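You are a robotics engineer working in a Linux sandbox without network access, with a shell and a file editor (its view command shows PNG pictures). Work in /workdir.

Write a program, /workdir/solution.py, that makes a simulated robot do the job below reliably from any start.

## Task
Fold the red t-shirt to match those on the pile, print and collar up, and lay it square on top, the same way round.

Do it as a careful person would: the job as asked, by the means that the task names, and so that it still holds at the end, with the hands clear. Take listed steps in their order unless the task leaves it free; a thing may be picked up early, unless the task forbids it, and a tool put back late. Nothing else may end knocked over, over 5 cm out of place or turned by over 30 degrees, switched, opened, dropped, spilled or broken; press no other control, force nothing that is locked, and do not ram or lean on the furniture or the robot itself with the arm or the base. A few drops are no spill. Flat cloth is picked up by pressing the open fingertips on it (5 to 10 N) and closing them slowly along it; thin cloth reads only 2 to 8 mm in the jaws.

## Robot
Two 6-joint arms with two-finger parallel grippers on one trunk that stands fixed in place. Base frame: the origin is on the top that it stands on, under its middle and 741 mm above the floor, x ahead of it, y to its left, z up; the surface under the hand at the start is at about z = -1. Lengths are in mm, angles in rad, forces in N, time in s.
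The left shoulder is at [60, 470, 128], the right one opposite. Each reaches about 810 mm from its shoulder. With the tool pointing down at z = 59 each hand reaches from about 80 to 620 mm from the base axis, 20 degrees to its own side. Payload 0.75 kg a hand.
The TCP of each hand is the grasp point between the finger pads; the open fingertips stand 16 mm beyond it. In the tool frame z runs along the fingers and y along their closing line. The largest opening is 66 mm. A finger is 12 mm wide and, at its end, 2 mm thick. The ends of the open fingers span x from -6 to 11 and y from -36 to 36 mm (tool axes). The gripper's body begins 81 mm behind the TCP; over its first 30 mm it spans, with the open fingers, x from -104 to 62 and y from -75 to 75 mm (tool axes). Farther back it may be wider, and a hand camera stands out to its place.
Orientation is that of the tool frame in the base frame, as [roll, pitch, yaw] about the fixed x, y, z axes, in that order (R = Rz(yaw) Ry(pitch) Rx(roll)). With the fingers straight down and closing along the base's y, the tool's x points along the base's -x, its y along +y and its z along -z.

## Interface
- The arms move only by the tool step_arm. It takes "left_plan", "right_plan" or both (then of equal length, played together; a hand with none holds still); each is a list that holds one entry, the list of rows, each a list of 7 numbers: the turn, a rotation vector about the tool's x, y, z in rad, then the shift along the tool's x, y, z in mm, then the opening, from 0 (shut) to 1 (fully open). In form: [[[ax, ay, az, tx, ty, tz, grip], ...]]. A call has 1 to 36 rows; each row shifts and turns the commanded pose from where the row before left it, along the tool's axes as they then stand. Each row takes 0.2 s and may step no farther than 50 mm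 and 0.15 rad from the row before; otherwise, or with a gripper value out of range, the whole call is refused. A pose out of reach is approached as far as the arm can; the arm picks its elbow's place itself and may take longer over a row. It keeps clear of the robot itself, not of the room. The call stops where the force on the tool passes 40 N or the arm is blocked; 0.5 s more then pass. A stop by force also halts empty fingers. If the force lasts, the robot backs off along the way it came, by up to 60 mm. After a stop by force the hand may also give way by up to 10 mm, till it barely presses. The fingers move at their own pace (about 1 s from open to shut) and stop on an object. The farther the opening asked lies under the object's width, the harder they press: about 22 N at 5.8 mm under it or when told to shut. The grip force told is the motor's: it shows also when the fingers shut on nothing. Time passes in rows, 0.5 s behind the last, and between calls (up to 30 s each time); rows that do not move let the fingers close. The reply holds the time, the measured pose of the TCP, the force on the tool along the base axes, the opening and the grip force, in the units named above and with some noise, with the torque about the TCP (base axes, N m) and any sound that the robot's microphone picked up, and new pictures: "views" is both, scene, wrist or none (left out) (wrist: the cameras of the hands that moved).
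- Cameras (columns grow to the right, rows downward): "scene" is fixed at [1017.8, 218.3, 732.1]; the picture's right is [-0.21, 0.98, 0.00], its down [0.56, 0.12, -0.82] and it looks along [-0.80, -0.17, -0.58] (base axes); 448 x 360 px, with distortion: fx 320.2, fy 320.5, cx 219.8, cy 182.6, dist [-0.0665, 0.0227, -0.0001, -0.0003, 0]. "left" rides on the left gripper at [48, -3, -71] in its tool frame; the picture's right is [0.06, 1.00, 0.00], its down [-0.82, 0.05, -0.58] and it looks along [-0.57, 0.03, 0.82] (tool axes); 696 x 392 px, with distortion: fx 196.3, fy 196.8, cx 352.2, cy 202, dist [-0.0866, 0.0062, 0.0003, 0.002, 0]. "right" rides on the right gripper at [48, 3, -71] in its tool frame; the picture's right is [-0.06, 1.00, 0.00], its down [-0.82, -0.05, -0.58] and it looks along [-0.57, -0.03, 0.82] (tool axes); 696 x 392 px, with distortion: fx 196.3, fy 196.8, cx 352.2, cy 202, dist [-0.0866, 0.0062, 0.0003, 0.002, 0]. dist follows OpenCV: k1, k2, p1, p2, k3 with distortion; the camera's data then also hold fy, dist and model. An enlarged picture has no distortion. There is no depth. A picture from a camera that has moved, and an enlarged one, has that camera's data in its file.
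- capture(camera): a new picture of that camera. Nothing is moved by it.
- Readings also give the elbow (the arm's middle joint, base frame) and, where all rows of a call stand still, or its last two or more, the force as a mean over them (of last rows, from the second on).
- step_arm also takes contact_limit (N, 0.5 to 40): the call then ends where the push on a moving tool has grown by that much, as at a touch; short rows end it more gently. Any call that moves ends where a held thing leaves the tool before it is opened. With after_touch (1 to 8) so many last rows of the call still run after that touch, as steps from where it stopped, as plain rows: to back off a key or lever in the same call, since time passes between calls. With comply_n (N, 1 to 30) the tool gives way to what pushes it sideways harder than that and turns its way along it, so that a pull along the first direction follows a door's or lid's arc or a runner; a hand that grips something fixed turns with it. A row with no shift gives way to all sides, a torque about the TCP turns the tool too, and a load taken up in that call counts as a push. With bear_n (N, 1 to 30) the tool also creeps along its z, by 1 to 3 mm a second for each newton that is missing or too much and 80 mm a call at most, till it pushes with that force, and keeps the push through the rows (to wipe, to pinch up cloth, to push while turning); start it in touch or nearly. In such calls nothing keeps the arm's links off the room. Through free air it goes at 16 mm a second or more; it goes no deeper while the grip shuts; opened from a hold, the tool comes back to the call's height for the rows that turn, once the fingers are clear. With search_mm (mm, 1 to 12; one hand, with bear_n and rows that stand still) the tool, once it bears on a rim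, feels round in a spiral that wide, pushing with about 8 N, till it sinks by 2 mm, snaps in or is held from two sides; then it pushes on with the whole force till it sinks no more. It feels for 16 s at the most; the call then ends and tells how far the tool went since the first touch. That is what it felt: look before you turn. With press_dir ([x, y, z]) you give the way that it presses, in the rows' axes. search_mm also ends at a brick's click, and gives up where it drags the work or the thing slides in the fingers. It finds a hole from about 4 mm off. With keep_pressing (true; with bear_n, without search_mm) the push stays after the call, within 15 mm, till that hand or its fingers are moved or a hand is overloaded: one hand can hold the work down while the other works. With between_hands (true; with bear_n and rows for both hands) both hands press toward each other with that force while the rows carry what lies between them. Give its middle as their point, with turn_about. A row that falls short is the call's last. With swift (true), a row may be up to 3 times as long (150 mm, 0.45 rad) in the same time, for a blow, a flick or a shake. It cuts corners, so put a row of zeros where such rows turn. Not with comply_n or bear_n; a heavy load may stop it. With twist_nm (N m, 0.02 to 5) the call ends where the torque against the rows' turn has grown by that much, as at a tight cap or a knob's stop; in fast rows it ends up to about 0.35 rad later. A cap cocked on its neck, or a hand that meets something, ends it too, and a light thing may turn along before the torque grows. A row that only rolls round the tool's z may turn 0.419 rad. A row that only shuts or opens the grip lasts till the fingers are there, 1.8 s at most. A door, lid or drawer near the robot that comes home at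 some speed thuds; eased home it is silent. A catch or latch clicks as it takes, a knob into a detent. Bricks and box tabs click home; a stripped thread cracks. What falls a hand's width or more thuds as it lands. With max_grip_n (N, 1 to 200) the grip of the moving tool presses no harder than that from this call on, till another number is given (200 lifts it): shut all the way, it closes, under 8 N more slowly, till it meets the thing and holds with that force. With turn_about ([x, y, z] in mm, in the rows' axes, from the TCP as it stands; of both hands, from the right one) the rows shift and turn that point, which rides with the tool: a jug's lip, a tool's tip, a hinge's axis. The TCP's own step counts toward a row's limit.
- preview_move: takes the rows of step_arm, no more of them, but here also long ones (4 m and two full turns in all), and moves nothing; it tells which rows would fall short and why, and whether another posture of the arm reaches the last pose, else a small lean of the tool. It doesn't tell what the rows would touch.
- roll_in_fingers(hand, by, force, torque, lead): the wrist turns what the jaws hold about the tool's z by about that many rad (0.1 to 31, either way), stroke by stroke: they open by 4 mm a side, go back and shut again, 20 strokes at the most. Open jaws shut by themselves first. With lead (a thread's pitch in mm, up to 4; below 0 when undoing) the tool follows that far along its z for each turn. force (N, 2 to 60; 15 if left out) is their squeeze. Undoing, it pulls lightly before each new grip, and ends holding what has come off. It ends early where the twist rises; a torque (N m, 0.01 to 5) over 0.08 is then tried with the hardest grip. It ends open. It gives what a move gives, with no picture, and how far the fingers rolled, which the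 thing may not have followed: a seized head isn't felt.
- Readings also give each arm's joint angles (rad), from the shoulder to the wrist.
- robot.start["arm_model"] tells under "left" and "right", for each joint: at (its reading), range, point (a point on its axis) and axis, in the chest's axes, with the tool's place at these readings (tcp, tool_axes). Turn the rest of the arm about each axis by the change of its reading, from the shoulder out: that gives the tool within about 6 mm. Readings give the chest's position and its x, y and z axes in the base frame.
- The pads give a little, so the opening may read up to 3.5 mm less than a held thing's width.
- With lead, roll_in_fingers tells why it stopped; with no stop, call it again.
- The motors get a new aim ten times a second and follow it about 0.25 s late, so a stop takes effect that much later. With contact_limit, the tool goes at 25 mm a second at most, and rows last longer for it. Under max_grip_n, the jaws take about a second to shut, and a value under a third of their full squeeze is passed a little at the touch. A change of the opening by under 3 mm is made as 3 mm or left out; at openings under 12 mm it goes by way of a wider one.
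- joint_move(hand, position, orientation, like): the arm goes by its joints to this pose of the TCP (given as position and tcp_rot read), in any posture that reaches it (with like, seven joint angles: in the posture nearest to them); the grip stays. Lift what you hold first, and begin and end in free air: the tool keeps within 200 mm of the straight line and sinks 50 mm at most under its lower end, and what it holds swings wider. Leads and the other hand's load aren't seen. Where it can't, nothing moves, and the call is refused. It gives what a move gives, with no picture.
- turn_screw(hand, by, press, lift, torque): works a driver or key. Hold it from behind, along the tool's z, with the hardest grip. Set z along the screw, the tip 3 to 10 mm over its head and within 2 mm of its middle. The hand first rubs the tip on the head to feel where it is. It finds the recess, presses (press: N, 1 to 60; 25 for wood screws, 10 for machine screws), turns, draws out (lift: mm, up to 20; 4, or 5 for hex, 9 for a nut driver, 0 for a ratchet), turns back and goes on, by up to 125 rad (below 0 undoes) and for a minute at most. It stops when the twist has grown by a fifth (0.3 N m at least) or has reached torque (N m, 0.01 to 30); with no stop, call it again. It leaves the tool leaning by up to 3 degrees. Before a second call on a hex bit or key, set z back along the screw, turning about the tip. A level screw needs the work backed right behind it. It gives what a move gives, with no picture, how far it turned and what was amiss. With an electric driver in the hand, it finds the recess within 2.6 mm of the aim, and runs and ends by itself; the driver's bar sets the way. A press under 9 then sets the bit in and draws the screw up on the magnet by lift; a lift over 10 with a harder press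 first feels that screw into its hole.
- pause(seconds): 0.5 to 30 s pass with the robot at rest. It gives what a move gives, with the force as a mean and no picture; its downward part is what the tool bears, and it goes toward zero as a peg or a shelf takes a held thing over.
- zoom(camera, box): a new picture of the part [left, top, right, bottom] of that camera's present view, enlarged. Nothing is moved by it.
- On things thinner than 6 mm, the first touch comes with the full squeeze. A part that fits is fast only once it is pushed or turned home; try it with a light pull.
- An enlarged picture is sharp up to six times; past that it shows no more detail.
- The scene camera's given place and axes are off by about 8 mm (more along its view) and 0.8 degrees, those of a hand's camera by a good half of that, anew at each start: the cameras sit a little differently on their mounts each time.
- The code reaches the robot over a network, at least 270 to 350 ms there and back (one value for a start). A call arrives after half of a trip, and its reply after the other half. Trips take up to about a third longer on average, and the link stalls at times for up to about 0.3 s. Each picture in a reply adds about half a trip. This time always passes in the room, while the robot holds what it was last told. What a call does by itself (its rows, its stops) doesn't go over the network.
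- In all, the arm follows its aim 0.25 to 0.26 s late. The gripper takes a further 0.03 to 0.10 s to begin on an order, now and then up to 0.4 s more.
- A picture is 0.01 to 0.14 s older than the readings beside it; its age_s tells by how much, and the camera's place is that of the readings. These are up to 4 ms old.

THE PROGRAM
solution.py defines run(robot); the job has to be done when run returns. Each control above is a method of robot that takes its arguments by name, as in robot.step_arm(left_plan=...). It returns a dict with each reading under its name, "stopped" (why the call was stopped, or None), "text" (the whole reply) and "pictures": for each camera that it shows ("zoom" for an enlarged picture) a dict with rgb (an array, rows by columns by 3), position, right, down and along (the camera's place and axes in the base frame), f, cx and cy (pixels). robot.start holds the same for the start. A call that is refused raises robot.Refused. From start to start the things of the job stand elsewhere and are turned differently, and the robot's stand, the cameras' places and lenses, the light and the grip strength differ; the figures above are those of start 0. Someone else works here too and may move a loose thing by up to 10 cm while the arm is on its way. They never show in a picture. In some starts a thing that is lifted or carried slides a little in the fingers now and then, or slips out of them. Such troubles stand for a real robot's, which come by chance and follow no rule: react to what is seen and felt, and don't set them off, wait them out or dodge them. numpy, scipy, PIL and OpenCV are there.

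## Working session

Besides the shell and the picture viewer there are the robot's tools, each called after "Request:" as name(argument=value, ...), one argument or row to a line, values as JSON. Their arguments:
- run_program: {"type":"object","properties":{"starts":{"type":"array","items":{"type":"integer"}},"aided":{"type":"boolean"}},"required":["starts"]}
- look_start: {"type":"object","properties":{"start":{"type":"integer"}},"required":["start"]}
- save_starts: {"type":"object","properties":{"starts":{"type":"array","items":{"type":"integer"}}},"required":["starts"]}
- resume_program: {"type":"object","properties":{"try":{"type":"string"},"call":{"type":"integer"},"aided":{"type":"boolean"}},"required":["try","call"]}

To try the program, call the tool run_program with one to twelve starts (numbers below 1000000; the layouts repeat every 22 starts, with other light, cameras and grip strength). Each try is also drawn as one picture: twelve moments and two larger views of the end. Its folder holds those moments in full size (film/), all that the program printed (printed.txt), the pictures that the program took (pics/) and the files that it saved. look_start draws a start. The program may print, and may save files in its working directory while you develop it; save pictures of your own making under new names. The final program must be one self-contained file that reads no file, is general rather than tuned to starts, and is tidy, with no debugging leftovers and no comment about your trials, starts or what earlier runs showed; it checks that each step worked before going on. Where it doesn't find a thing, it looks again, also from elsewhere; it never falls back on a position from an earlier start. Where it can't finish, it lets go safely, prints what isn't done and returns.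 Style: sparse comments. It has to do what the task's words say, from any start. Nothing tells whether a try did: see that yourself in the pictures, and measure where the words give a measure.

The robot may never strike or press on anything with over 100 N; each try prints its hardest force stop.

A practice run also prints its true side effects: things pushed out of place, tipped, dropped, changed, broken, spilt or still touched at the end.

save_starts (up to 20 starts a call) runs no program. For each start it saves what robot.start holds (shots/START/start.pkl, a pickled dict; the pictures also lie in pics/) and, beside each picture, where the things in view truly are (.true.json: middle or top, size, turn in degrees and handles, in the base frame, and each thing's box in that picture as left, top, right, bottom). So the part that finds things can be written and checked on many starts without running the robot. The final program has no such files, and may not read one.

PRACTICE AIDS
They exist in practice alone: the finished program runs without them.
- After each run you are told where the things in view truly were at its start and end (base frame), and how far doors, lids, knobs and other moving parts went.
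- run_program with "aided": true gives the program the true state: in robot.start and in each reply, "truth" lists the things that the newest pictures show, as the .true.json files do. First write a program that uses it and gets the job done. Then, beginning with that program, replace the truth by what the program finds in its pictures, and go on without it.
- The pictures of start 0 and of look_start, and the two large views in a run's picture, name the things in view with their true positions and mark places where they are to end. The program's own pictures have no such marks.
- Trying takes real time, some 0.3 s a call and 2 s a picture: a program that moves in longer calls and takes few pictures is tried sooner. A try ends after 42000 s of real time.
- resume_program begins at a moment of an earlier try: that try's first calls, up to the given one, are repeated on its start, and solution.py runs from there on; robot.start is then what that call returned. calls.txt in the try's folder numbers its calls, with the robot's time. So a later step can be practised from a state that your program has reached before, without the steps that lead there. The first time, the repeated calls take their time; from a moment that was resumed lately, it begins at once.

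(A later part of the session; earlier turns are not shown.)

View /workdir/pics/a.png

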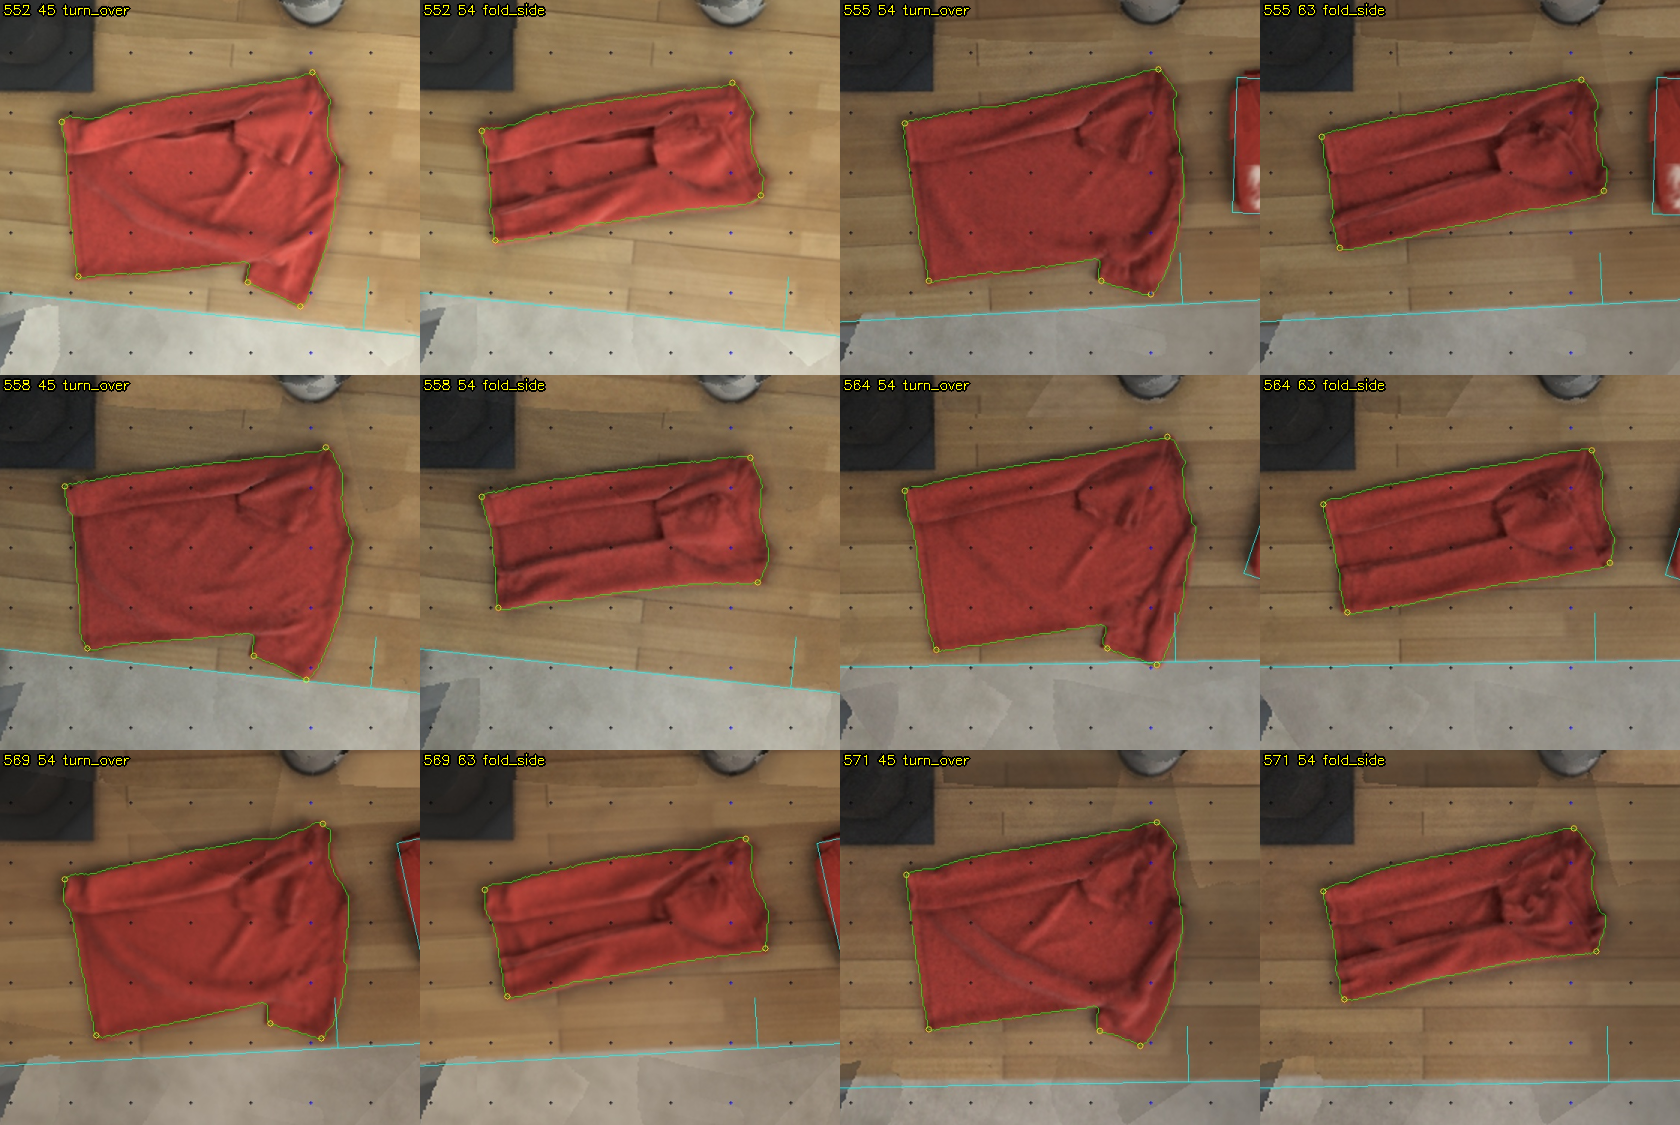

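```bash
cd /workdir && wc -l src/*.py && cat src/a_arm.py
```

```text
  289 src/a_arm.py
  389 src/b_see.py
  319 src/c_work.py
  563 src/d_job.py
  138 src/z_dbg.py
 1698 total
"""Spread a crumpled t-shirt, fold it like those on the pile and lay it on top of them.

Lengths are in mm and angles in rad, in the base frame. A hand's state is the array
[x, y, z, yaw, lean x, lean y, opening] of its fingertips: they point down, turned by yaw, then tipped toward lean.
"""
import contextlib
import itertools

import cv2
import numpy as np
from scipy import ndimage
from scipy.optimize import minimize
from scipy.spatial.transform import Rotation
from scipy.stats import theilslopes

HANDS = ("left", "right")
SIDE = {"left": 1, "right": -1}
SHOULDER = {h: np.array([60.0, 470.0 * SIDE[h], 128.0]) for h in HANDS}
UPPER_ARM, FOREARM, HAND, CRANK = 305.9, 300.0, 216.0, 0.196
STRETCHED = 598.0
JOINT_MIN = np.array([-3.0, -1.75, 0.08, -2.9, 0.2, -2.98])
JOINT_MAX = np.array([3.0, 1.2, 3.05, 2.9, 2.14, 2.98])
FINGERTIP, JAWS = 16.0, 66.0
DOWN = np.diag([-1.0, 1.0, -1.0])
HAND_BALLS = np.array([[0, 25, -26, 16], [0, -25, -26, 16], [0, 35, -71, 28], [0, -35, -71, 28],
                       [0, 50, -116, 32], [0, -50, -116, 32], [36, 0, -116, 30], [-72, 0, -121, 38],
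                       [0, 0, -166, 45], [0, 0, -216, 42]], float)
STAND_BALLS = np.array([[0, 0, 20, 58]] + [[0, 0, z, 40 if z < 130 else 25] for z in range(70, 900, 30)]
                       + [[x, y * side, 15, 35] for side in (1, -1) for along in range(0, 170, 24)
                          for x, y in ((140 - along, 387), (140, 387 + along))], float)


class Setback(Exception):
    """A step did not work, and the shirt has to be looked at again."""


def wrap(angle):
    return (angle + np.pi) % (2 * np.pi) - np.pi


def heading(angle):
    return np.array([np.cos(angle), np.sin(angle)])


def angle_of(v):
    return np.arctan2(v[1], v[0])


def unit(v):
    return v / max(np.linalg.norm(v), 1e-9)


def rot_y(a):
    return np.array([[np.cos(a), 0, np.sin(a)], [0, 1, 0], [-np.sin(a), 0, np.cos(a)]])


def rot_z(a):
    return np.array([[np.cos(a), -np.sin(a), 0], [np.sin(a), np.cos(a), 0], [0, 0, 1]])


# ---------------------------------------------------------------- arm geometry

def lean_matrix(lean):
    turn = rot_z(angle_of(lean))
    return turn @ rot_y(-np.hypot(*lean)) @ turn.T


def tool_axes(state):
    return lean_matrix(state[4:6]) @ rot_z(state[3]) @ DOWN


def bearing(hand, point):
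    return angle_of(np.asarray(point[:2]) - SHOULDER[hand][:2])


def reach(hand, points):
    return np.linalg.norm(np.asarray(points)[..., :2] - SHOULDER[hand][:2], axis=-1)


def state_of(hand, point, axes, opening):
    lean = unit(axes[:2, 2]) * np.arccos(np.clip(-axes[2, 2], -1, 1))
    ahead = bearing(hand, point)
    yaw = ahead + wrap(angle_of((lean_matrix(lean).T @ axes @ DOWN)[:, 0]) - ahead)
    return np.array([*point, yaw, *lean, opening])


def forward(hand, q):
    """A point on each joint's axis, those axes, the fingertips and the tool's axes."""
    waist = rot_z(q[0])
    fore = waist @ rot_y(q[1] + q[2])
    tool = fore @ rot_z(q[3]) @ rot_y(q[4])
    elbow = SHOULDER[hand] + UPPER_ARM * (waist @ rot_y(q[1] + CRANK))[:, 2]
    wrist = elbow + FOREARM * fore[:, 2]
    points = np.array([SHOULDER[hand], SHOULDER[hand], elbow, wrist, wrist, wrist])
    axes = np.array([waist[:, 2], waist[:, 1], waist[:, 1], fore[:, 2], tool[:, 1], tool[:, 2]])
    return points, axes, wrist + HAND * tool[:, 2], tool @ rot_z(q[5])


def inverse(hand, state, spare=0.0):
    """Joint angles for a state, or None. With spare = 1 they keep a little way from all limits."""
    tool = tool_axes(state)
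    wrist = state[:3] - HAND * tool[:, 2] - SHOULDER[hand]
    span = np.linalg.norm(wrist)
    if not 90 < span < STRETCHED - 8 * spare or np.hypot(*wrist[:2]) < 50:
        return None
    line = np.arccos(wrist[2] / span)
    upper = line - np.arccos((UPPER_ARM ** 2 + span ** 2 - FOREARM ** 2) / (2 * UPPER_ARM * span))
    fore = line + np.arccos((FOREARM ** 2 + span ** 2 - UPPER_ARM ** 2) / (2 * FOREARM * span))
    m = (rot_z(angle_of(wrist)) @ rot_y(fore)).T @ tool
    q = np.array([angle_of(wrist), upper - CRANK, fore - upper + CRANK, angle_of(m[:, 2]),
                  np.arccos(np.clip(m[2, 2], -1, 1)), np.arctan2(m[2, 1], -m[2, 0])])
    return q if np.all((q > JOINT_MIN + 0.04 * spare) & (q < JOINT_MAX - 0.04 * spare)) else None


def reaching(hand, point, yaw, opening, lean=(0, 0)):
    """The state at a point that leans as wished, and to or from the shoulder only as far as the arm needs."""
    ahead = bearing(hand, point)
    for away, roll in itertools.product(sorted(np.arange(-15, 45) * 0.04, key=abs), (2.8, 2.6, 2.4)):
        state = np.array([*point, ahead + np.clip(yaw - ahead, -roll, roll), *(lean + away * heading(ahead)), opening])
        if inverse(hand, state, 1) is not None:
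            return state
    raise Setback(f"the {hand} hand cannot reach {np.round(point)}")


def shifted(state, by=(0, 0, 0), opening=None):
    return np.array([*(state[:3] + by), *state[3:6], state[6] if opening is None else opening])


def drawn_in(hand, state, farthest=775.0):
    away = state[:3] - SHOULDER[hand]
    return shifted(state, -unit(away) * max(np.linalg.norm(away) - farthest, 0))


def gap(a, b):
    return (np.linalg.norm(a[:, None, :3] - b[:, :3], axis=2) - a[:, None, 3] - b[:, 3]).min()


def arm_balls(hand, state, obstacles):
    """Balls that cover the hand and forearm, or None if they are out of reach or touch something."""
    q = inverse(hand, state)
    if q is None:
        return None
    joints = forward(hand, q)[0]
    tool = np.c_[state[:3] + HAND_BALLS[:, :3] @ tool_axes(state).T, HAND_BALLS[:, 3]]
    balls = np.r_[tool, np.c_[np.linspace(joints[2], joints[3], 8)[:-1], np.full(7, 38)]]
    own = np.r_[np.c_[np.linspace(joints[1], joints[2], 6), [55, 35, 30, 30, 30, 35]],
                [[*SHOULDER[hand][:2] - [10, 0], 25, 125]]]
    clear = min(gap(balls, obstacles), gap(tool, own), (tool[4:, 2] - tool[4:, 3]).min())
    return balls if clear > 5 else None


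def joint_readings(hand, reply):
    mirror = -SIDE[hand]
    return np.delete(reply[hand + "_joint angles"], 2) * [mirror, 1, 1, mirror, 1, mirror]


def read_pose(hand, reply):
    axes = Rotation.from_euler("xyz", reply[hand + "_tcp_rot"]).as_matrix()
    return reply[hand + "_position"] + FINGERTIP * axes[:, 2], axes


def joint_effect(hand, q, point):
    """Shift of a point on the tool, and turn of the tool, for a small turn of each joint (6 x 6)."""
    points, axes = forward(hand, q)[:2]
    return np.c_[np.cross(axes, point - points), axes].T


class Arms:
    """Moves the hands through true states, allowing for the joints' zero offsets."""

    def __init__(self, robot):
        self.robot = robot
        self.reply = robot.start
        self.offsets = {h: np.zeros(6) for h in HANDS}
        self.obstacles = STAND_BALLS
        self.aim, self.state = {}, {}
        for h in HANDS:
            self.restart(h, min(self.width(h) / JAWS, 1.0))

    def width(self, hand):
        return self.reply[hand + "_gripper_width"]

    def true_state(self, hand, pose, opening):
        error = joint_effect(hand, joint_readings(hand, self.reply), pose[0]) @ self.offsets[hand]
        return state_of(hand, pose[0] + error[:3], Rotation.from_rotvec(error[3:]).as_matrix() @ pose[1], opening)

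    def measured(self, hand):
        return self.true_state(hand, read_pose(hand, self.reply), self.state[hand][6])

    def lag(self, hand):
        return (self.state[hand] - self.measured(hand))[:3]

    def restart(self, hand, opening):
        self.aim[hand] = read_pose(hand, self.reply)
        self.state[hand] = self.true_state(hand, self.aim[hand], opening)

    def resync(self):
        """Where a free, lightly loaded hand rests far from its aim, a stop has left the robot with another aim."""
        for h in HANDS:
            (point, axes), (aim_point, aim_axes) = read_pose(h, self.reply), self.aim[h]
            if np.linalg.norm(point - aim_point) > 8 or Rotation.from_matrix(axes.T @ aim_axes).magnitude() > 0.04:
                dbg("RESYNC", h, point - aim_point)  #D
                self.restart(h, self.state[h][6])

    def set_offsets(self, offsets):
        self.offsets = offsets
        self.state = {h: self.true_state(h, self.aim[h], self.state[h][6]) for h in HANDS}

    def divide(self, stops, start, step, turn):
        rows = [dict(start or self.state)]
        for stop in stops:
            first = rows[-1]
            change = {h: stop.get(h, first[h]) - first[h] for h in HANDS}
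            need = [max(np.linalg.norm(d[:3]) / stop.get("step", step), self.swing(first[h], d) / turn)
                    for h, d in change.items()]
            count = max(int(np.ceil(max(need))), stop.get("rows", 1))
            rows += [{h: first[h] + change[h] * (i + 1) / count for h in HANDS} for i in range(count)]
        return rows[1:]

    def path(self, stops, start=None):
        """States of both hands, row by row. A stop may give its own "step" or its least number of "rows"."""
        rows = [{h: s if inverse(h, s) is not None else reaching(h, s[:3], s[3], s[6], s[4:6]) for h, s in row.items()}
                for row in self.divide(stops, start, 46.0, 0.135)]
        return self.divide(rows, start, 46.5, 0.14)

    @staticmethod
    def swing(state, change):
        axes = np.array([tool_axes(state + change * k) for k in np.linspace(0, 1, 7)])
        return 6 * Rotation.from_matrix(axes[:-1].transpose(0, 2, 1) @ axes[1:]).magnitude().max()

    def fits(self, states, apart=12):
        balls = [arm_balls(h, states[h], self.obstacles) for h in HANDS if h in states]
        return all(b is not None for b in balls) and (len(balls) < 2 or gap(*balls) > apart)

    def is_free(self, stops, start=None):
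        try:
            return all(self.fits(stop) for stop in stops) and all(self.fits(row) for row in self.path(stops, start))
        except Setback:
            return False

    def command(self, hand, state):
        q = inverse(hand, state)
        error = joint_effect(hand, joint_readings(hand, self.reply) if q is None else q, state[:3]) @ self.offsets[hand]
        return state[:3] - error[:3], Rotation.from_rotvec(-error[3:]).as_matrix() @ tool_axes(state)

    def encode(self, rows, hands):
        """The robot's plans for states that follow one another, and the poses in which they end."""
        plans, aim = {h + "_plan": [[]] for h in hands}, dict(self.aim)
        for row, h in itertools.product(rows, hands):
            (p0, r0), (p1, r1) = aim[h], self.command(h, row[h])
            shift = r0.T @ (p1 - p0 - FINGERTIP * (r1 - r0)[:, 2])
            numbers = [*Rotation.from_matrix(r0.T @ r1).as_rotvec(), *shift, np.clip(row[h][6], 0, 1)]
            plans[h + "_plan"][0].append([float(n) for n in numbers])
            aim[h] = p1, r1
        return plans, aim

    def run(self, stops, **options):
        """Plays the stops, and returns why the robot ended them early, or None."""
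        hands = [h for h in HANDS if any(h in stop for stop in stops)]
        rows = self.path(stops)
        while rows:
            now, rows = rows[:36], rows[36:]
            plans, aim = self.encode(now, hands)
            try:
                self.reply = self.robot.step_arm(**plans, **options | ({"views": "none"} if rows else {}))
            except self.robot.Refused as refusal:
                return f"refused: {refusal}"
            self.aim, self.state = aim, dict(now[-1])
            dbg_move(self, hands, len(now))  #D
            why = self.reply["stopped"] or ("out of reach" if "out of reach" in self.reply["text"] else None)
            if why:
                for h in hands:
                    self.restart(h, min(self.width(h) / JAWS, 1.0) if self.width(h) > 18 else 0.0)
                return why
        return None

    def move(self, *stops, **options):
        why = self.run(stops, **options)
        if why:
            raise Setback(f"a move ended early: {why}")

    def travel(self, goal, **options):
        """Takes empty hands to their goals by the first of a few simple routes that is free."""
        single = [{h: s} for h, s in goal.items()]
        back = {h: reaching(h, [300, 330 * SIDE[h], 260], s[3], s[6]) for h, s in goal.items()}
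        routes = [[goal], single, single[::-1]] + [[{**goal, h: s}, goal] for h, s in back.items()] + [[back, goal]]
        self.move(*next((r for r in routes if self.is_free(r)), routes[-1]), **options)
```

```bash
cd /workdir && cat src/b_see.py
```

```text
# ---------------------------------------------------------------- pictures

CELL = 2.5
CORNER = np.array([-150.0, -780.0])
GRID = CORNER + CELL * np.stack(np.indices((360, 625)), axis=-1)
FINGER = np.array([[x * (10.5 + 0.25 * back), y * (4 + 0.5 * back), -back] for x in (1, -1) for y in (0, 1) for back in (-1, 55)])


def disc(radius):
    size = 2 * int(round(radius / CELL)) + 1
    return cv2.getStructuringElement(cv2.MORPH_ELLIPSE, (size, size))


def morph(mask, operation, radius):
    return cv2.morphologyEx(mask.astype(np.uint8), operation, disc(radius)) > 0


def area(mask):
    return mask.sum() * CELL ** 2


def sample(image, points):
    """Values of a map of the table at points."""
    cells = np.moveaxis((np.atleast_2d(points) - CORNER) / CELL, -1, 0)
    return ndimage.map_coordinates(np.asarray(image, np.float32), cells, order=1, mode="nearest")


def depth_in(mask):
    """Distance to the mask's border: above zero inside, below zero outside."""
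    inner, outer = (cv2.distanceTransform(m.astype(np.uint8), cv2.DIST_L2, 5) for m in (mask, ~mask))
    return CELL * np.where(mask, inner - 0.5, 0.5 - outer).clip(-999, 999)


def blobs(mask, least_area):
    labels, count = ndimage.label(mask)
    areas = np.bincount(labels.ravel(), minlength=count + 1)[1:] * CELL ** 2
    return [labels == i + 1 for i in np.argsort(-areas) if areas[i] > least_area]


def outline(mask):
    contours = cv2.findContours(mask.astype(np.uint8), cv2.RETR_EXTERNAL, cv2.CHAIN_APPROX_NONE)[0]
    return CORNER + CELL * max(contours, key=len)[:, 0, ::-1]


class View:
    """One picture, sorted into kinds of pixels, with the camera's place."""

    def __init__(self, camera, reply):
        self.data = data = reply["pictures"][camera]
        self.camera = camera
        self.given = np.array(data["position"], float), np.stack([data[k] for k in ("right", "down", "along")], axis=1)
        self.position, self.axes = self.given

        # How the camera's pose depends on the 30 errors: joints and camera mount of each hand, scene camera.
        self.effect = np.zeros((6, 30))
        if camera in HANDS:
            first = 12 * HANDS.index(camera)
            self.effect[:, first:first + 6] = joint_effect(camera, joint_readings(camera, reply), self.position)
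            self.effect[:, first + 6:first + 12] = np.kron(np.eye(2), read_pose(camera, reply)[1])
        else:
            self.effect[:, 24:] = np.eye(6)

        rgb = np.asarray(data["rgb"], np.float32)
        red, green, blue = cv2.split(np.log(cv2.GaussianBlur(rgb, (0, 0), 0.8) + 8))
        redness = red - green - 0.6 * (green - blue)
        self.grey = np.log(rgb.mean(axis=2) + 5)
        self.yellow = green - blue
        self.cloth = self.ink = dyed = morph((redness > 0.33) & (red > np.log(42)), cv2.MORPH_OPEN, CELL)
        if dyed.any():
            pale = ~dyed & (green > np.median(green[dyed]) + 0.35) & (green - blue < np.median((green - blue)[dyed]) + 0.04)
            between, patches = morph(dyed, cv2.MORPH_CLOSE, 14 * CELL), ndimage.label(pale)[0]
            enclosed = np.bincount(patches.ravel(), between.ravel()) > 0.3 * np.bincount(patches.ravel())
            self.ink = pale & (between | enclosed[patches])
            self.cloth = ndimage.binary_fill_holes(morph(dyed | self.ink, cv2.MORPH_CLOSE, CELL))
        warm = cv2.GaussianBlur(red - blue, (0, 0), 1.3) > 0.25
        self.wood = morph(warm & (abs(redness - 0.03) < 0.15) & (red > np.log(55)), cv2.MORPH_CLOSE, CELL) & ~self.cloth
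        dark = morph((red < np.log(85)) & (red - blue < 0.22), cv2.MORPH_OPEN, CELL)
        dark |= morph((red < np.log(62)) & ~dyed, cv2.MORPH_OPEN, 3 * CELL)
        hidden = ndimage.binary_fill_holes(morph(dark, cv2.MORPH_DILATE, 3 * CELL)).astype(np.uint8)
        for side in (1, -1) if camera in HANDS else ():
            point, axes = read_pose(camera, reply)
            finger = point + (FINGER + [0, reply[camera + "_gripper_width"] / 2, 0]) * [1, side, 1] @ axes.T
            cv2.fillConvexPoly(hidden, cv2.convexHull(np.transpose(self.pixels(finger)).astype(np.int32)), 1)
        self.clear = hidden == 0

    def correct(self, errors):
        change = self.effect @ errors
        self.position = self.given[0] + change[:3]
        self.axes = Rotation.from_rotvec(change[3:]).as_matrix() @ self.given[1]
        return self

    def pixels(self, points):
        local = (points - self.position) @ self.axes
        x, y = (local[..., i] / np.maximum(local[..., 2], 1e-3) for i in (0, 1))
        k1, k2, p1, p2, k3 = self.data["dist"]
        r2 = np.minimum(x * x + y * y, 9)
        scale = 1 + r2 * (k1 + r2 * (k2 + r2 * k3))
        u = self.data["cx"] + self.data["f"] * (x * scale + 2 * p1 * x * y + p2 * (r2 + 2 * x * x))
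        v = self.data["cy"] + self.data["fy"] * (y * scale + 2 * p2 * x * y + p1 * (r2 + 2 * y * y))
        return [np.where(r2 < 9, w, -99).astype(np.float32) for w in (u, v)]

    def from_above(self, height, *layers):
        """Layers of the picture as maps of a level plane, and last how steeply each cell is seen."""
        points = np.dstack([GRID, np.full(GRID.shape[:2], height)])
        u, v = self.pixels(points)
        steep = (self.position[2] - height) / np.linalg.norm(points - self.position, axis=2)
        return [cv2.remap(layer.astype(np.float32), u, v, cv2.INTER_LINEAR) for layer in layers] + [steep]


# ---------------------------------------------------------------- calibration on the table's grain

def grain(view, height):
    grey, wood, steep = view.from_above(height, view.grey, morph(view.wood, cv2.MORPH_ERODE, 2 * CELL))
    seen = morph((wood > 0.99) & (steep > 0.5), cv2.MORPH_ERODE, 8).astype(np.float32)
    fine, coarse = (cv2.GaussianBlur(grey * seen, (0, 0), s) / (cv2.GaussianBlur(seen, (0, 0), s) + 1e-6)
                    for s in (0.8, 5))
    return np.clip(fine - coarse, -0.12, 0.12) * seen, seen


def match_grain(one, other, search, half=16):
    """Yields a place in one map, the same place in the other, and a weight matrix for their difference."""
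    shared = cv2.blur(one[1] * other[1], (2 * half, 2 * half))[half:-half:20, half:-half:20]
    padded = np.pad(other[0], search)
    for i, j in 20 * np.argwhere(shared > 0.8):
        size = 2 * (half + search)
        score = cv2.matchTemplate(padded[i:i + size, j:j + size], one[0][i:i + 2 * half, j:j + 2 * half],
                                  cv2.TM_CCORR_NORMED)
        a, b = np.unravel_index(score.argmax(), score.shape)
        if not 0.5 < score[a, b] < 0.999 or min(a, b) < 1 or max(a, b) >= 2 * search:
            continue
        s = score[a - 1:a + 2, b - 1:b + 2].astype(float)
        mixed = (s[0, 2] + s[2, 0] - s[0, 0] - s[2, 2]) / 4
        curve = np.array([[2 * s[1, 1] - s[0, 1] - s[2, 1], mixed], [mixed, 2 * s[1, 1] - s[1, 0] - s[1, 2]]])
        if np.linalg.eigvalsh(curve)[0] > 2e-3:
            fine = np.linalg.solve(curve, [(s[2, 1] - s[0, 1]) / 2, (s[1, 2] - s[1, 0]) / 2]).clip(-1, 1)
            place = GRID[i + half, j + half]
            yield place, place + CELL * (fine + [a, b] - search), np.linalg.cholesky(curve / (1.05 - s[1, 1])).T


def ground_points(views, index, rays, height):
    """Where rays meet the table, and how that changes with the 30 errors and the table's height."""
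    origin = np.array([v.position for v in views])[index]
    way = np.einsum("nij,nj->ni", np.array([v.axes for v in views])[index], rays)
    way *= ((height - origin[:, 2]) / way[:, 2])[:, None]
    shift = np.dstack([np.tile(np.eye(2), (len(way), 1, 1)), -way[:, :2] / way[:, 2:]])
    turn = shift @ np.stack([np.cross(e, way) for e in np.eye(3)], axis=-1)
    slope = np.dstack([shift, turn]) @ np.array([v.effect for v in views])[index]
    return (origin + way)[:, :2], np.dstack([slope, -shift[:, :, 2]])


def calibrate(views):
    """The errors of joints and cameras, and the table's height, with which all views of the grain agree."""
    spread = np.array(([0.02] * 3 + [0.035] * 3 + [3.5] * 3 + [0.006] * 3) * 2 + [8] * 3 + [0.012] * 3 + [4.0])
    expected = np.r_[np.zeros(30), -4.0]
    x = expected.copy()
    for search, tolerances in ((22, (30, 20, 10, 10, 5, 5, 3, 3, 2)), (9, (4, 3, 2, 1, 1)), (4, (1, 1, 0.7, 0.7))):
        maps = [grain(v, x[30]) for v in views]
        found = [(a, b, (np.r_[p, x[30]] - views[a].position) @ views[a].axes,
                  (np.r_[q, x[30]] - views[b].position) @ views[b].axes, weight)
                 for a, b in itertools.combinations(range(len(views)), 2)
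                 for p, q, weight in match_grain(maps[a], maps[b], search)]
        if len(found) < 100:
            break
        a, b, rays_a, rays_b, weights = (np.array(column) for column in zip(*found))
        for tolerance in tolerances:
            (p, dp), (q, dq) = ground_points(views, a, rays_a, x[30]), ground_points(views, b, rays_b, x[30])
            miss = np.einsum("nij,nj->ni", weights, p - q)
            trust = 0.15 / np.sqrt(1 + (miss ** 2).sum(axis=1) / tolerance ** 2)
            slope = (weights @ (dp - dq) * trust[:, None, None]).reshape(-1, 31)
            x -= np.linalg.solve(slope.T @ slope + np.diag(spread ** -2),
                                 slope.T @ (miss * trust[:, None]).ravel() + (x - expected) / spread ** 2)
            for v in views:
                v.correct(x[:30])
        dbg("calibration", len(found), np.percentile(np.linalg.norm(p - q, axis=1), [25, 50, 75]).round(1), x[30].round(1))  #D
    return x[:30], x[30]


# ---------------------------------------------------------------- what lies on the table

def cloth_map(views, height):
    """Cells of a level plane that no view shows to be free of cloth, and how much print each shows."""
    red, bare, white, seen = (np.zeros(GRID.shape[:2], np.float32) for _ in range(4))
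    for v in views:
        inside, ink, clear, steep = v.from_above(height, v.cloth, v.ink, v.clear)
        weight = (clear > 0.99) * np.clip((steep - 0.35) / 0.3, 0, 1)
        red += weight * (inside > 0.5)
        bare += weight * (inside <= 0.5)
        white += weight * ink
        seen += weight
    cloth = morph((red > 0.2) & (bare < 0.7) & (bare < 0.5 * red), cv2.MORPH_OPEN, CELL)
    cloth = ndimage.binary_fill_holes(morph(cloth, cv2.MORPH_CLOSE, 2 * CELL))
    return cloth, white / (seen + 1e-6)


def is_missing(view, mask, height):
    """Whether a hand's camera shows bare table well inside the rim of a mask."""
    wood, steep = view.from_above(height, view.wood & view.clear)
    bare, depth = blobs((wood > 0.9) & (steep > 0.5), 8000), depth_in(mask)
    return view.camera in HANDS and any(area(patch & (depth > 16)) > 600 for patch in bare)


class Box:
    """A rectangle on the table. Its "up" points to the collar; own coordinates are (across, up)."""

    def __init__(self, centre, angle, width=0.0, length=0.0):
        self.centre, self.angle, self.width, self.length = np.array(centre, float), angle, width, length
        self.up, self.across = heading(angle), heading(angle - np.pi / 2)

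    def place(self, own):
        return self.centre + np.asarray(own) @ [self.across, self.up]

    def own(self, points):
        return (points - self.centre) @ np.transpose([self.across, self.up])

    def carried_to(self, pose):
        box = Box(pose.centre, pose.angle, self.width, self.length)
        box.height, box.mask, box.print = self.height, box.distance(GRID) < 0, box.place(self.own(self.print))
        return box

    def distance(self, points):
        beyond = abs(self.own(points)) - [self.width / 2, self.length / 2]
        return np.linalg.norm(np.maximum(beyond, 0), axis=-1) + np.minimum(beyond.max(axis=-1), 0)


def find_table(views, height):
    """The rectangle that holds the most of the table's colour and the least of any other."""
    votes, weights = np.zeros((2, *GRID.shape[:2]), np.float32)
    middle = Box([280, 0], 0, 700, 300).distance(GRID) < 0
    for hand in HANDS:
        maps = [v.from_above(height, v.yellow, v.clear & ~v.cloth) for v in views if v.camera == hand]
        maps = [(yellow, (clear > 0.99) * (steep > 0.45) * steep ** 2) for yellow, clear, steep in maps]
        usual = np.median(np.concatenate([yellow[middle & (weight > 0)] for yellow, weight in maps]))
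        for yellow, weight in maps:
            votes += weight * np.clip(0.17 - abs(yellow - usual), -0.05, 0.05)
            weights += weight
    votes = (votes / (weights + 0.1) - 0.002).ravel()
    fits = []
    for angle in np.radians(np.arange(-30, 31)):
        frame = Box([0, 0], angle)
        across, ahead = (frame.own(GRID).reshape(-1, 2) // 5).astype(int).T
        front, right, left = (np.cumsum(np.bincount(index[part], votes[part])) for index, part in (
            (ahead, (ahead > 35) & (abs(across) < 100)), (across, (ahead > 35) & (ahead < 90) & (across > 0)),
            (-across, (ahead > 35) & (ahead < 90) & (across < 0))))
        low, high = 5 * np.array([-left.argmax(), -10]), 5 * np.array([right.argmax() + 1, front.argmax() + 1])
        fits.append(Box(frame.place((low + high) / 2), angle, *(high - low)))
    return max(fits, key=lambda box: votes[((box.distance(GRID) < 0) & (GRID[..., 0] > 175)).ravel()].sum())


def is_walled(views, table, height):
    """Whether the dark skirting of a wall, rather than the floor, shows past the table's far edge."""
    inner, outer = (table.place(np.linspace([-400, table.length / 2 + d], [400, table.length / 2 + d], 41)) for d in (-25, 18))
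    darker = []
    for v in views:
        grey, wood, _ = v.from_above(height, v.grey, v.wood)
        darker += list((sample(grey, outer) < sample(grey, inner) - 0.2)[(sample(wood, inner) > 0.9) & (sample(grey, outer) > 1)])
    return sum(darker) >= len(darker) / 2


def fit_box(mask, rough_angle):
    """The rectangle whose sides run along most of a mask's outline."""
    edge = outline(mask)
    best = None
    for angle in rough_angle + np.radians(np.arange(-40, 41)):
        frame = Box(edge.mean(axis=0), angle)
        own = frame.own(edge)
        bounds = np.percentile(own, [10, 90], axis=0).ravel()
        values = own[:, [0, 1, 0, 1]]
        for _ in range(2):
            nearest = abs(values - bounds).argmin(axis=1)
            bounds = np.array([np.median(values[nearest == k, k]) if (nearest == k).any() else bounds[k] for k in range(4)])
        cost = np.log1p((abs(values - bounds).min(axis=1) / 6) ** 2).mean()
        if best is None or cost < best[0]:
            best = cost, Box(frame.place((bounds[:2] + bounds[2:]) / 2), angle, *(bounds[2:] - bounds[:2] + CELL))
    return best[1]


def print_height(views, region, table):
    """The height at which the views agree best on the print inside a region."""
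    def agreement(height):
        points = np.c_[GRID[region], np.full(region.sum(), height)][None, :30000]
        ink, seen = np.array([cv2.remap(np.dstack([v.ink, v.clear]).astype(np.float32), *v.pixels(points), cv2.INTER_LINEAR)[0]
                              for v in views if v.ink.any()]).transpose(2, 0, 1)
        return np.triu(ink @ ink.T, 1).sum() / (np.triu(ink @ seen.T + seen @ ink.T, 1).sum() + 1)
    return max(table + np.arange(4, 100, 2), key=agreement) if any(v.ink.any() for v in views) else table


def print_frame(ink, region, rough_angle):
    """The middle of the print, turned so that the rows of its letters run across."""
    points, weights = GRID[region & (ink > 0.2)], ink[region & (ink > 0.2)]

    def sharpness(angle):
        up = points @ heading(angle)
        rows = np.bincount((up - up.min() + 12).astype(int), weights, 400)
        return (ndimage.gaussian_filter1d(rows, 3, order=1) ** 2).sum()

    frame = Box(np.average(points, axis=0, weights=weights), max(rough_angle + np.radians(np.arange(-25, 26)), key=sharpness))
    low, high = np.percentile(frame.own(points)[:, 0], [3, 97])
    return Box(frame.place([(low + high) / 2, 0]), frame.angle)


def folded_top(views, blob, table, height=None, angle=None):
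    """The top face of what lies folded in a blob, with its height and print, or None if it shows no print."""
    near = morph(blob, cv2.MORPH_DILATE, 15)
    height = height or print_height(views, depth_in(blob) > 0.3 * depth_in(blob).max(), table)
    ink = (cloth_map(views, height)[1] > 0.4) & near
    faces = blobs(cloth_map(views, height - 6)[0] & near, 15000)
    if area(ink) < 3000 or not faces:
        return None
    middle = GRID[ink].mean(axis=0)
    box = fit_box(faces[0], angle_of(GRID[faces[0]].mean(axis=0) - middle) if angle is None else angle)
    box.height, box.mask, box.print = height, faces[0], middle
    return box


def tips(mask):
    """Corners that stick out of a mask, as (point, outward direction, share of a disc there that is cloth)."""
    edge = outline(mask)
    kernel = disc(45).astype(np.float32)
    share = sample(cv2.filter2D(mask.astype(np.float32), -1, kernel / kernel.sum()), edge)
    inside = GRID[mask]
    found = []
    for i in np.argsort(share):
        if share[i] < 0.42 and all(np.linalg.norm(edge[i] - t[0]) > 70 for t in found):
            near = inside[np.linalg.norm(inside - edge[i], axis=1) < 45]
            found.append((edge[i], unit(edge[i] - near.mean(axis=0)), share[i]))
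    return found


class Flank:
    """One side of a spread shirt. Own coordinates run from its hem corner: (outward, toward the collar)."""

    def __init__(self, corner, angle, handed):
        self.corner, self.angle, self.handed = np.array(corner, float), angle, handed
        self.up, self.out = heading(angle), heading(angle + handed * np.pi / 2)

    def way(self, own):
        return np.asarray(own) @ [self.out, self.up]

    def place(self, own):
        return self.corner + self.way(own)

    def own(self, points):
        return (points - self.corner) @ np.transpose([self.out, self.up])


def fit_flank(mask, rough):
    """Fits the hem and the side seam near a hem corner, and measures the shirt from there."""
    depth = depth_in(mask)
    edges = np.r_[np.linspace([0, 15], [0, 110], 16), np.linspace([-20, 0], [-190, 0], 16)]

    def moved(x):
        return Flank(rough.corner + x[:2], rough.angle + x[2] / 150, rough.handed)

    best = minimize(lambda x: np.log1p((sample(depth, moved(x).place(edges)) / 5) ** 2).mean(), np.zeros(3),
                    method="Nelder-Mead", options={"initial_simplex": 12 * np.eye(4, 3), "xatol": 0.3, "fatol": 0.01})
    flank = moved(best.x)
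    out, up = flank.own(GRID[mask]).T
    flank.width = -np.median([out[abs(up - rung) < 5].min(initial=0) for rung in range(25, 100, 15)])
    flank.length = up[abs(out + 140) < 60].max(initial=0)
    misfit = np.percentile(abs(sample(depth, flank.place(edges))).reshape(2, -1), 80, axis=1).max()
    hem = abs(sample(depth, flank.place(np.linspace([-20, 0], [25 - flank.width, 0], 20)))).max()
    sleeve = area((out > 22) & (up > 120)) > 700
    flank.straight = misfit < 9 and hem < 20
    flank.whole = flank.straight and sleeve and flank.length > BODY_LENGTH - 85
    flank.doubt = misfit + abs(flank.width - BODY_WIDTH) / 5 + 8 * (not sleeve) + 20 * (np.percentile(up, 1) < -15)
    return flank


def flanks(mask):
    """Sides of a mask that may be a straight hem and seam, the likeliest first."""
    found = [fit_flank(mask, Flank(point, angle_of(outward) - handed * 0.75 * np.pi, handed))
             for (point, outward, _), handed in itertools.product(tips(mask), (1, -1))]
    return sorted((f for f in found if f.straight and 185 < f.width < 375 and f.length > max(220, 490 - f.width)),
                  key=lambda f: f.doubt)


def flank_of(mask, box, handed):
    """One side of a shirt that fills a box. Where its hem corner is untidy, the box's side stands in for it."""
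    out, up = Flank(box.centre, box.angle, handed).own(GRID[mask]).T
    hem = np.percentile(up, 1)
    rough = Flank(box.place([-handed * np.percentile(out[up < hem + 130], 99), hem]), box.angle, handed)
    rough.whole = False
    flank = fit_flank(mask, rough)
    return flank if flank.straight and abs(flank.angle - box.angle) < 0.25 else rough


def edge_near(mask, point):
    edge = ndimage.gaussian_filter1d(outline(mask), 4, axis=0, mode="wrap")
    return edge[np.linalg.norm(edge - point, axis=1).argmin()]
```

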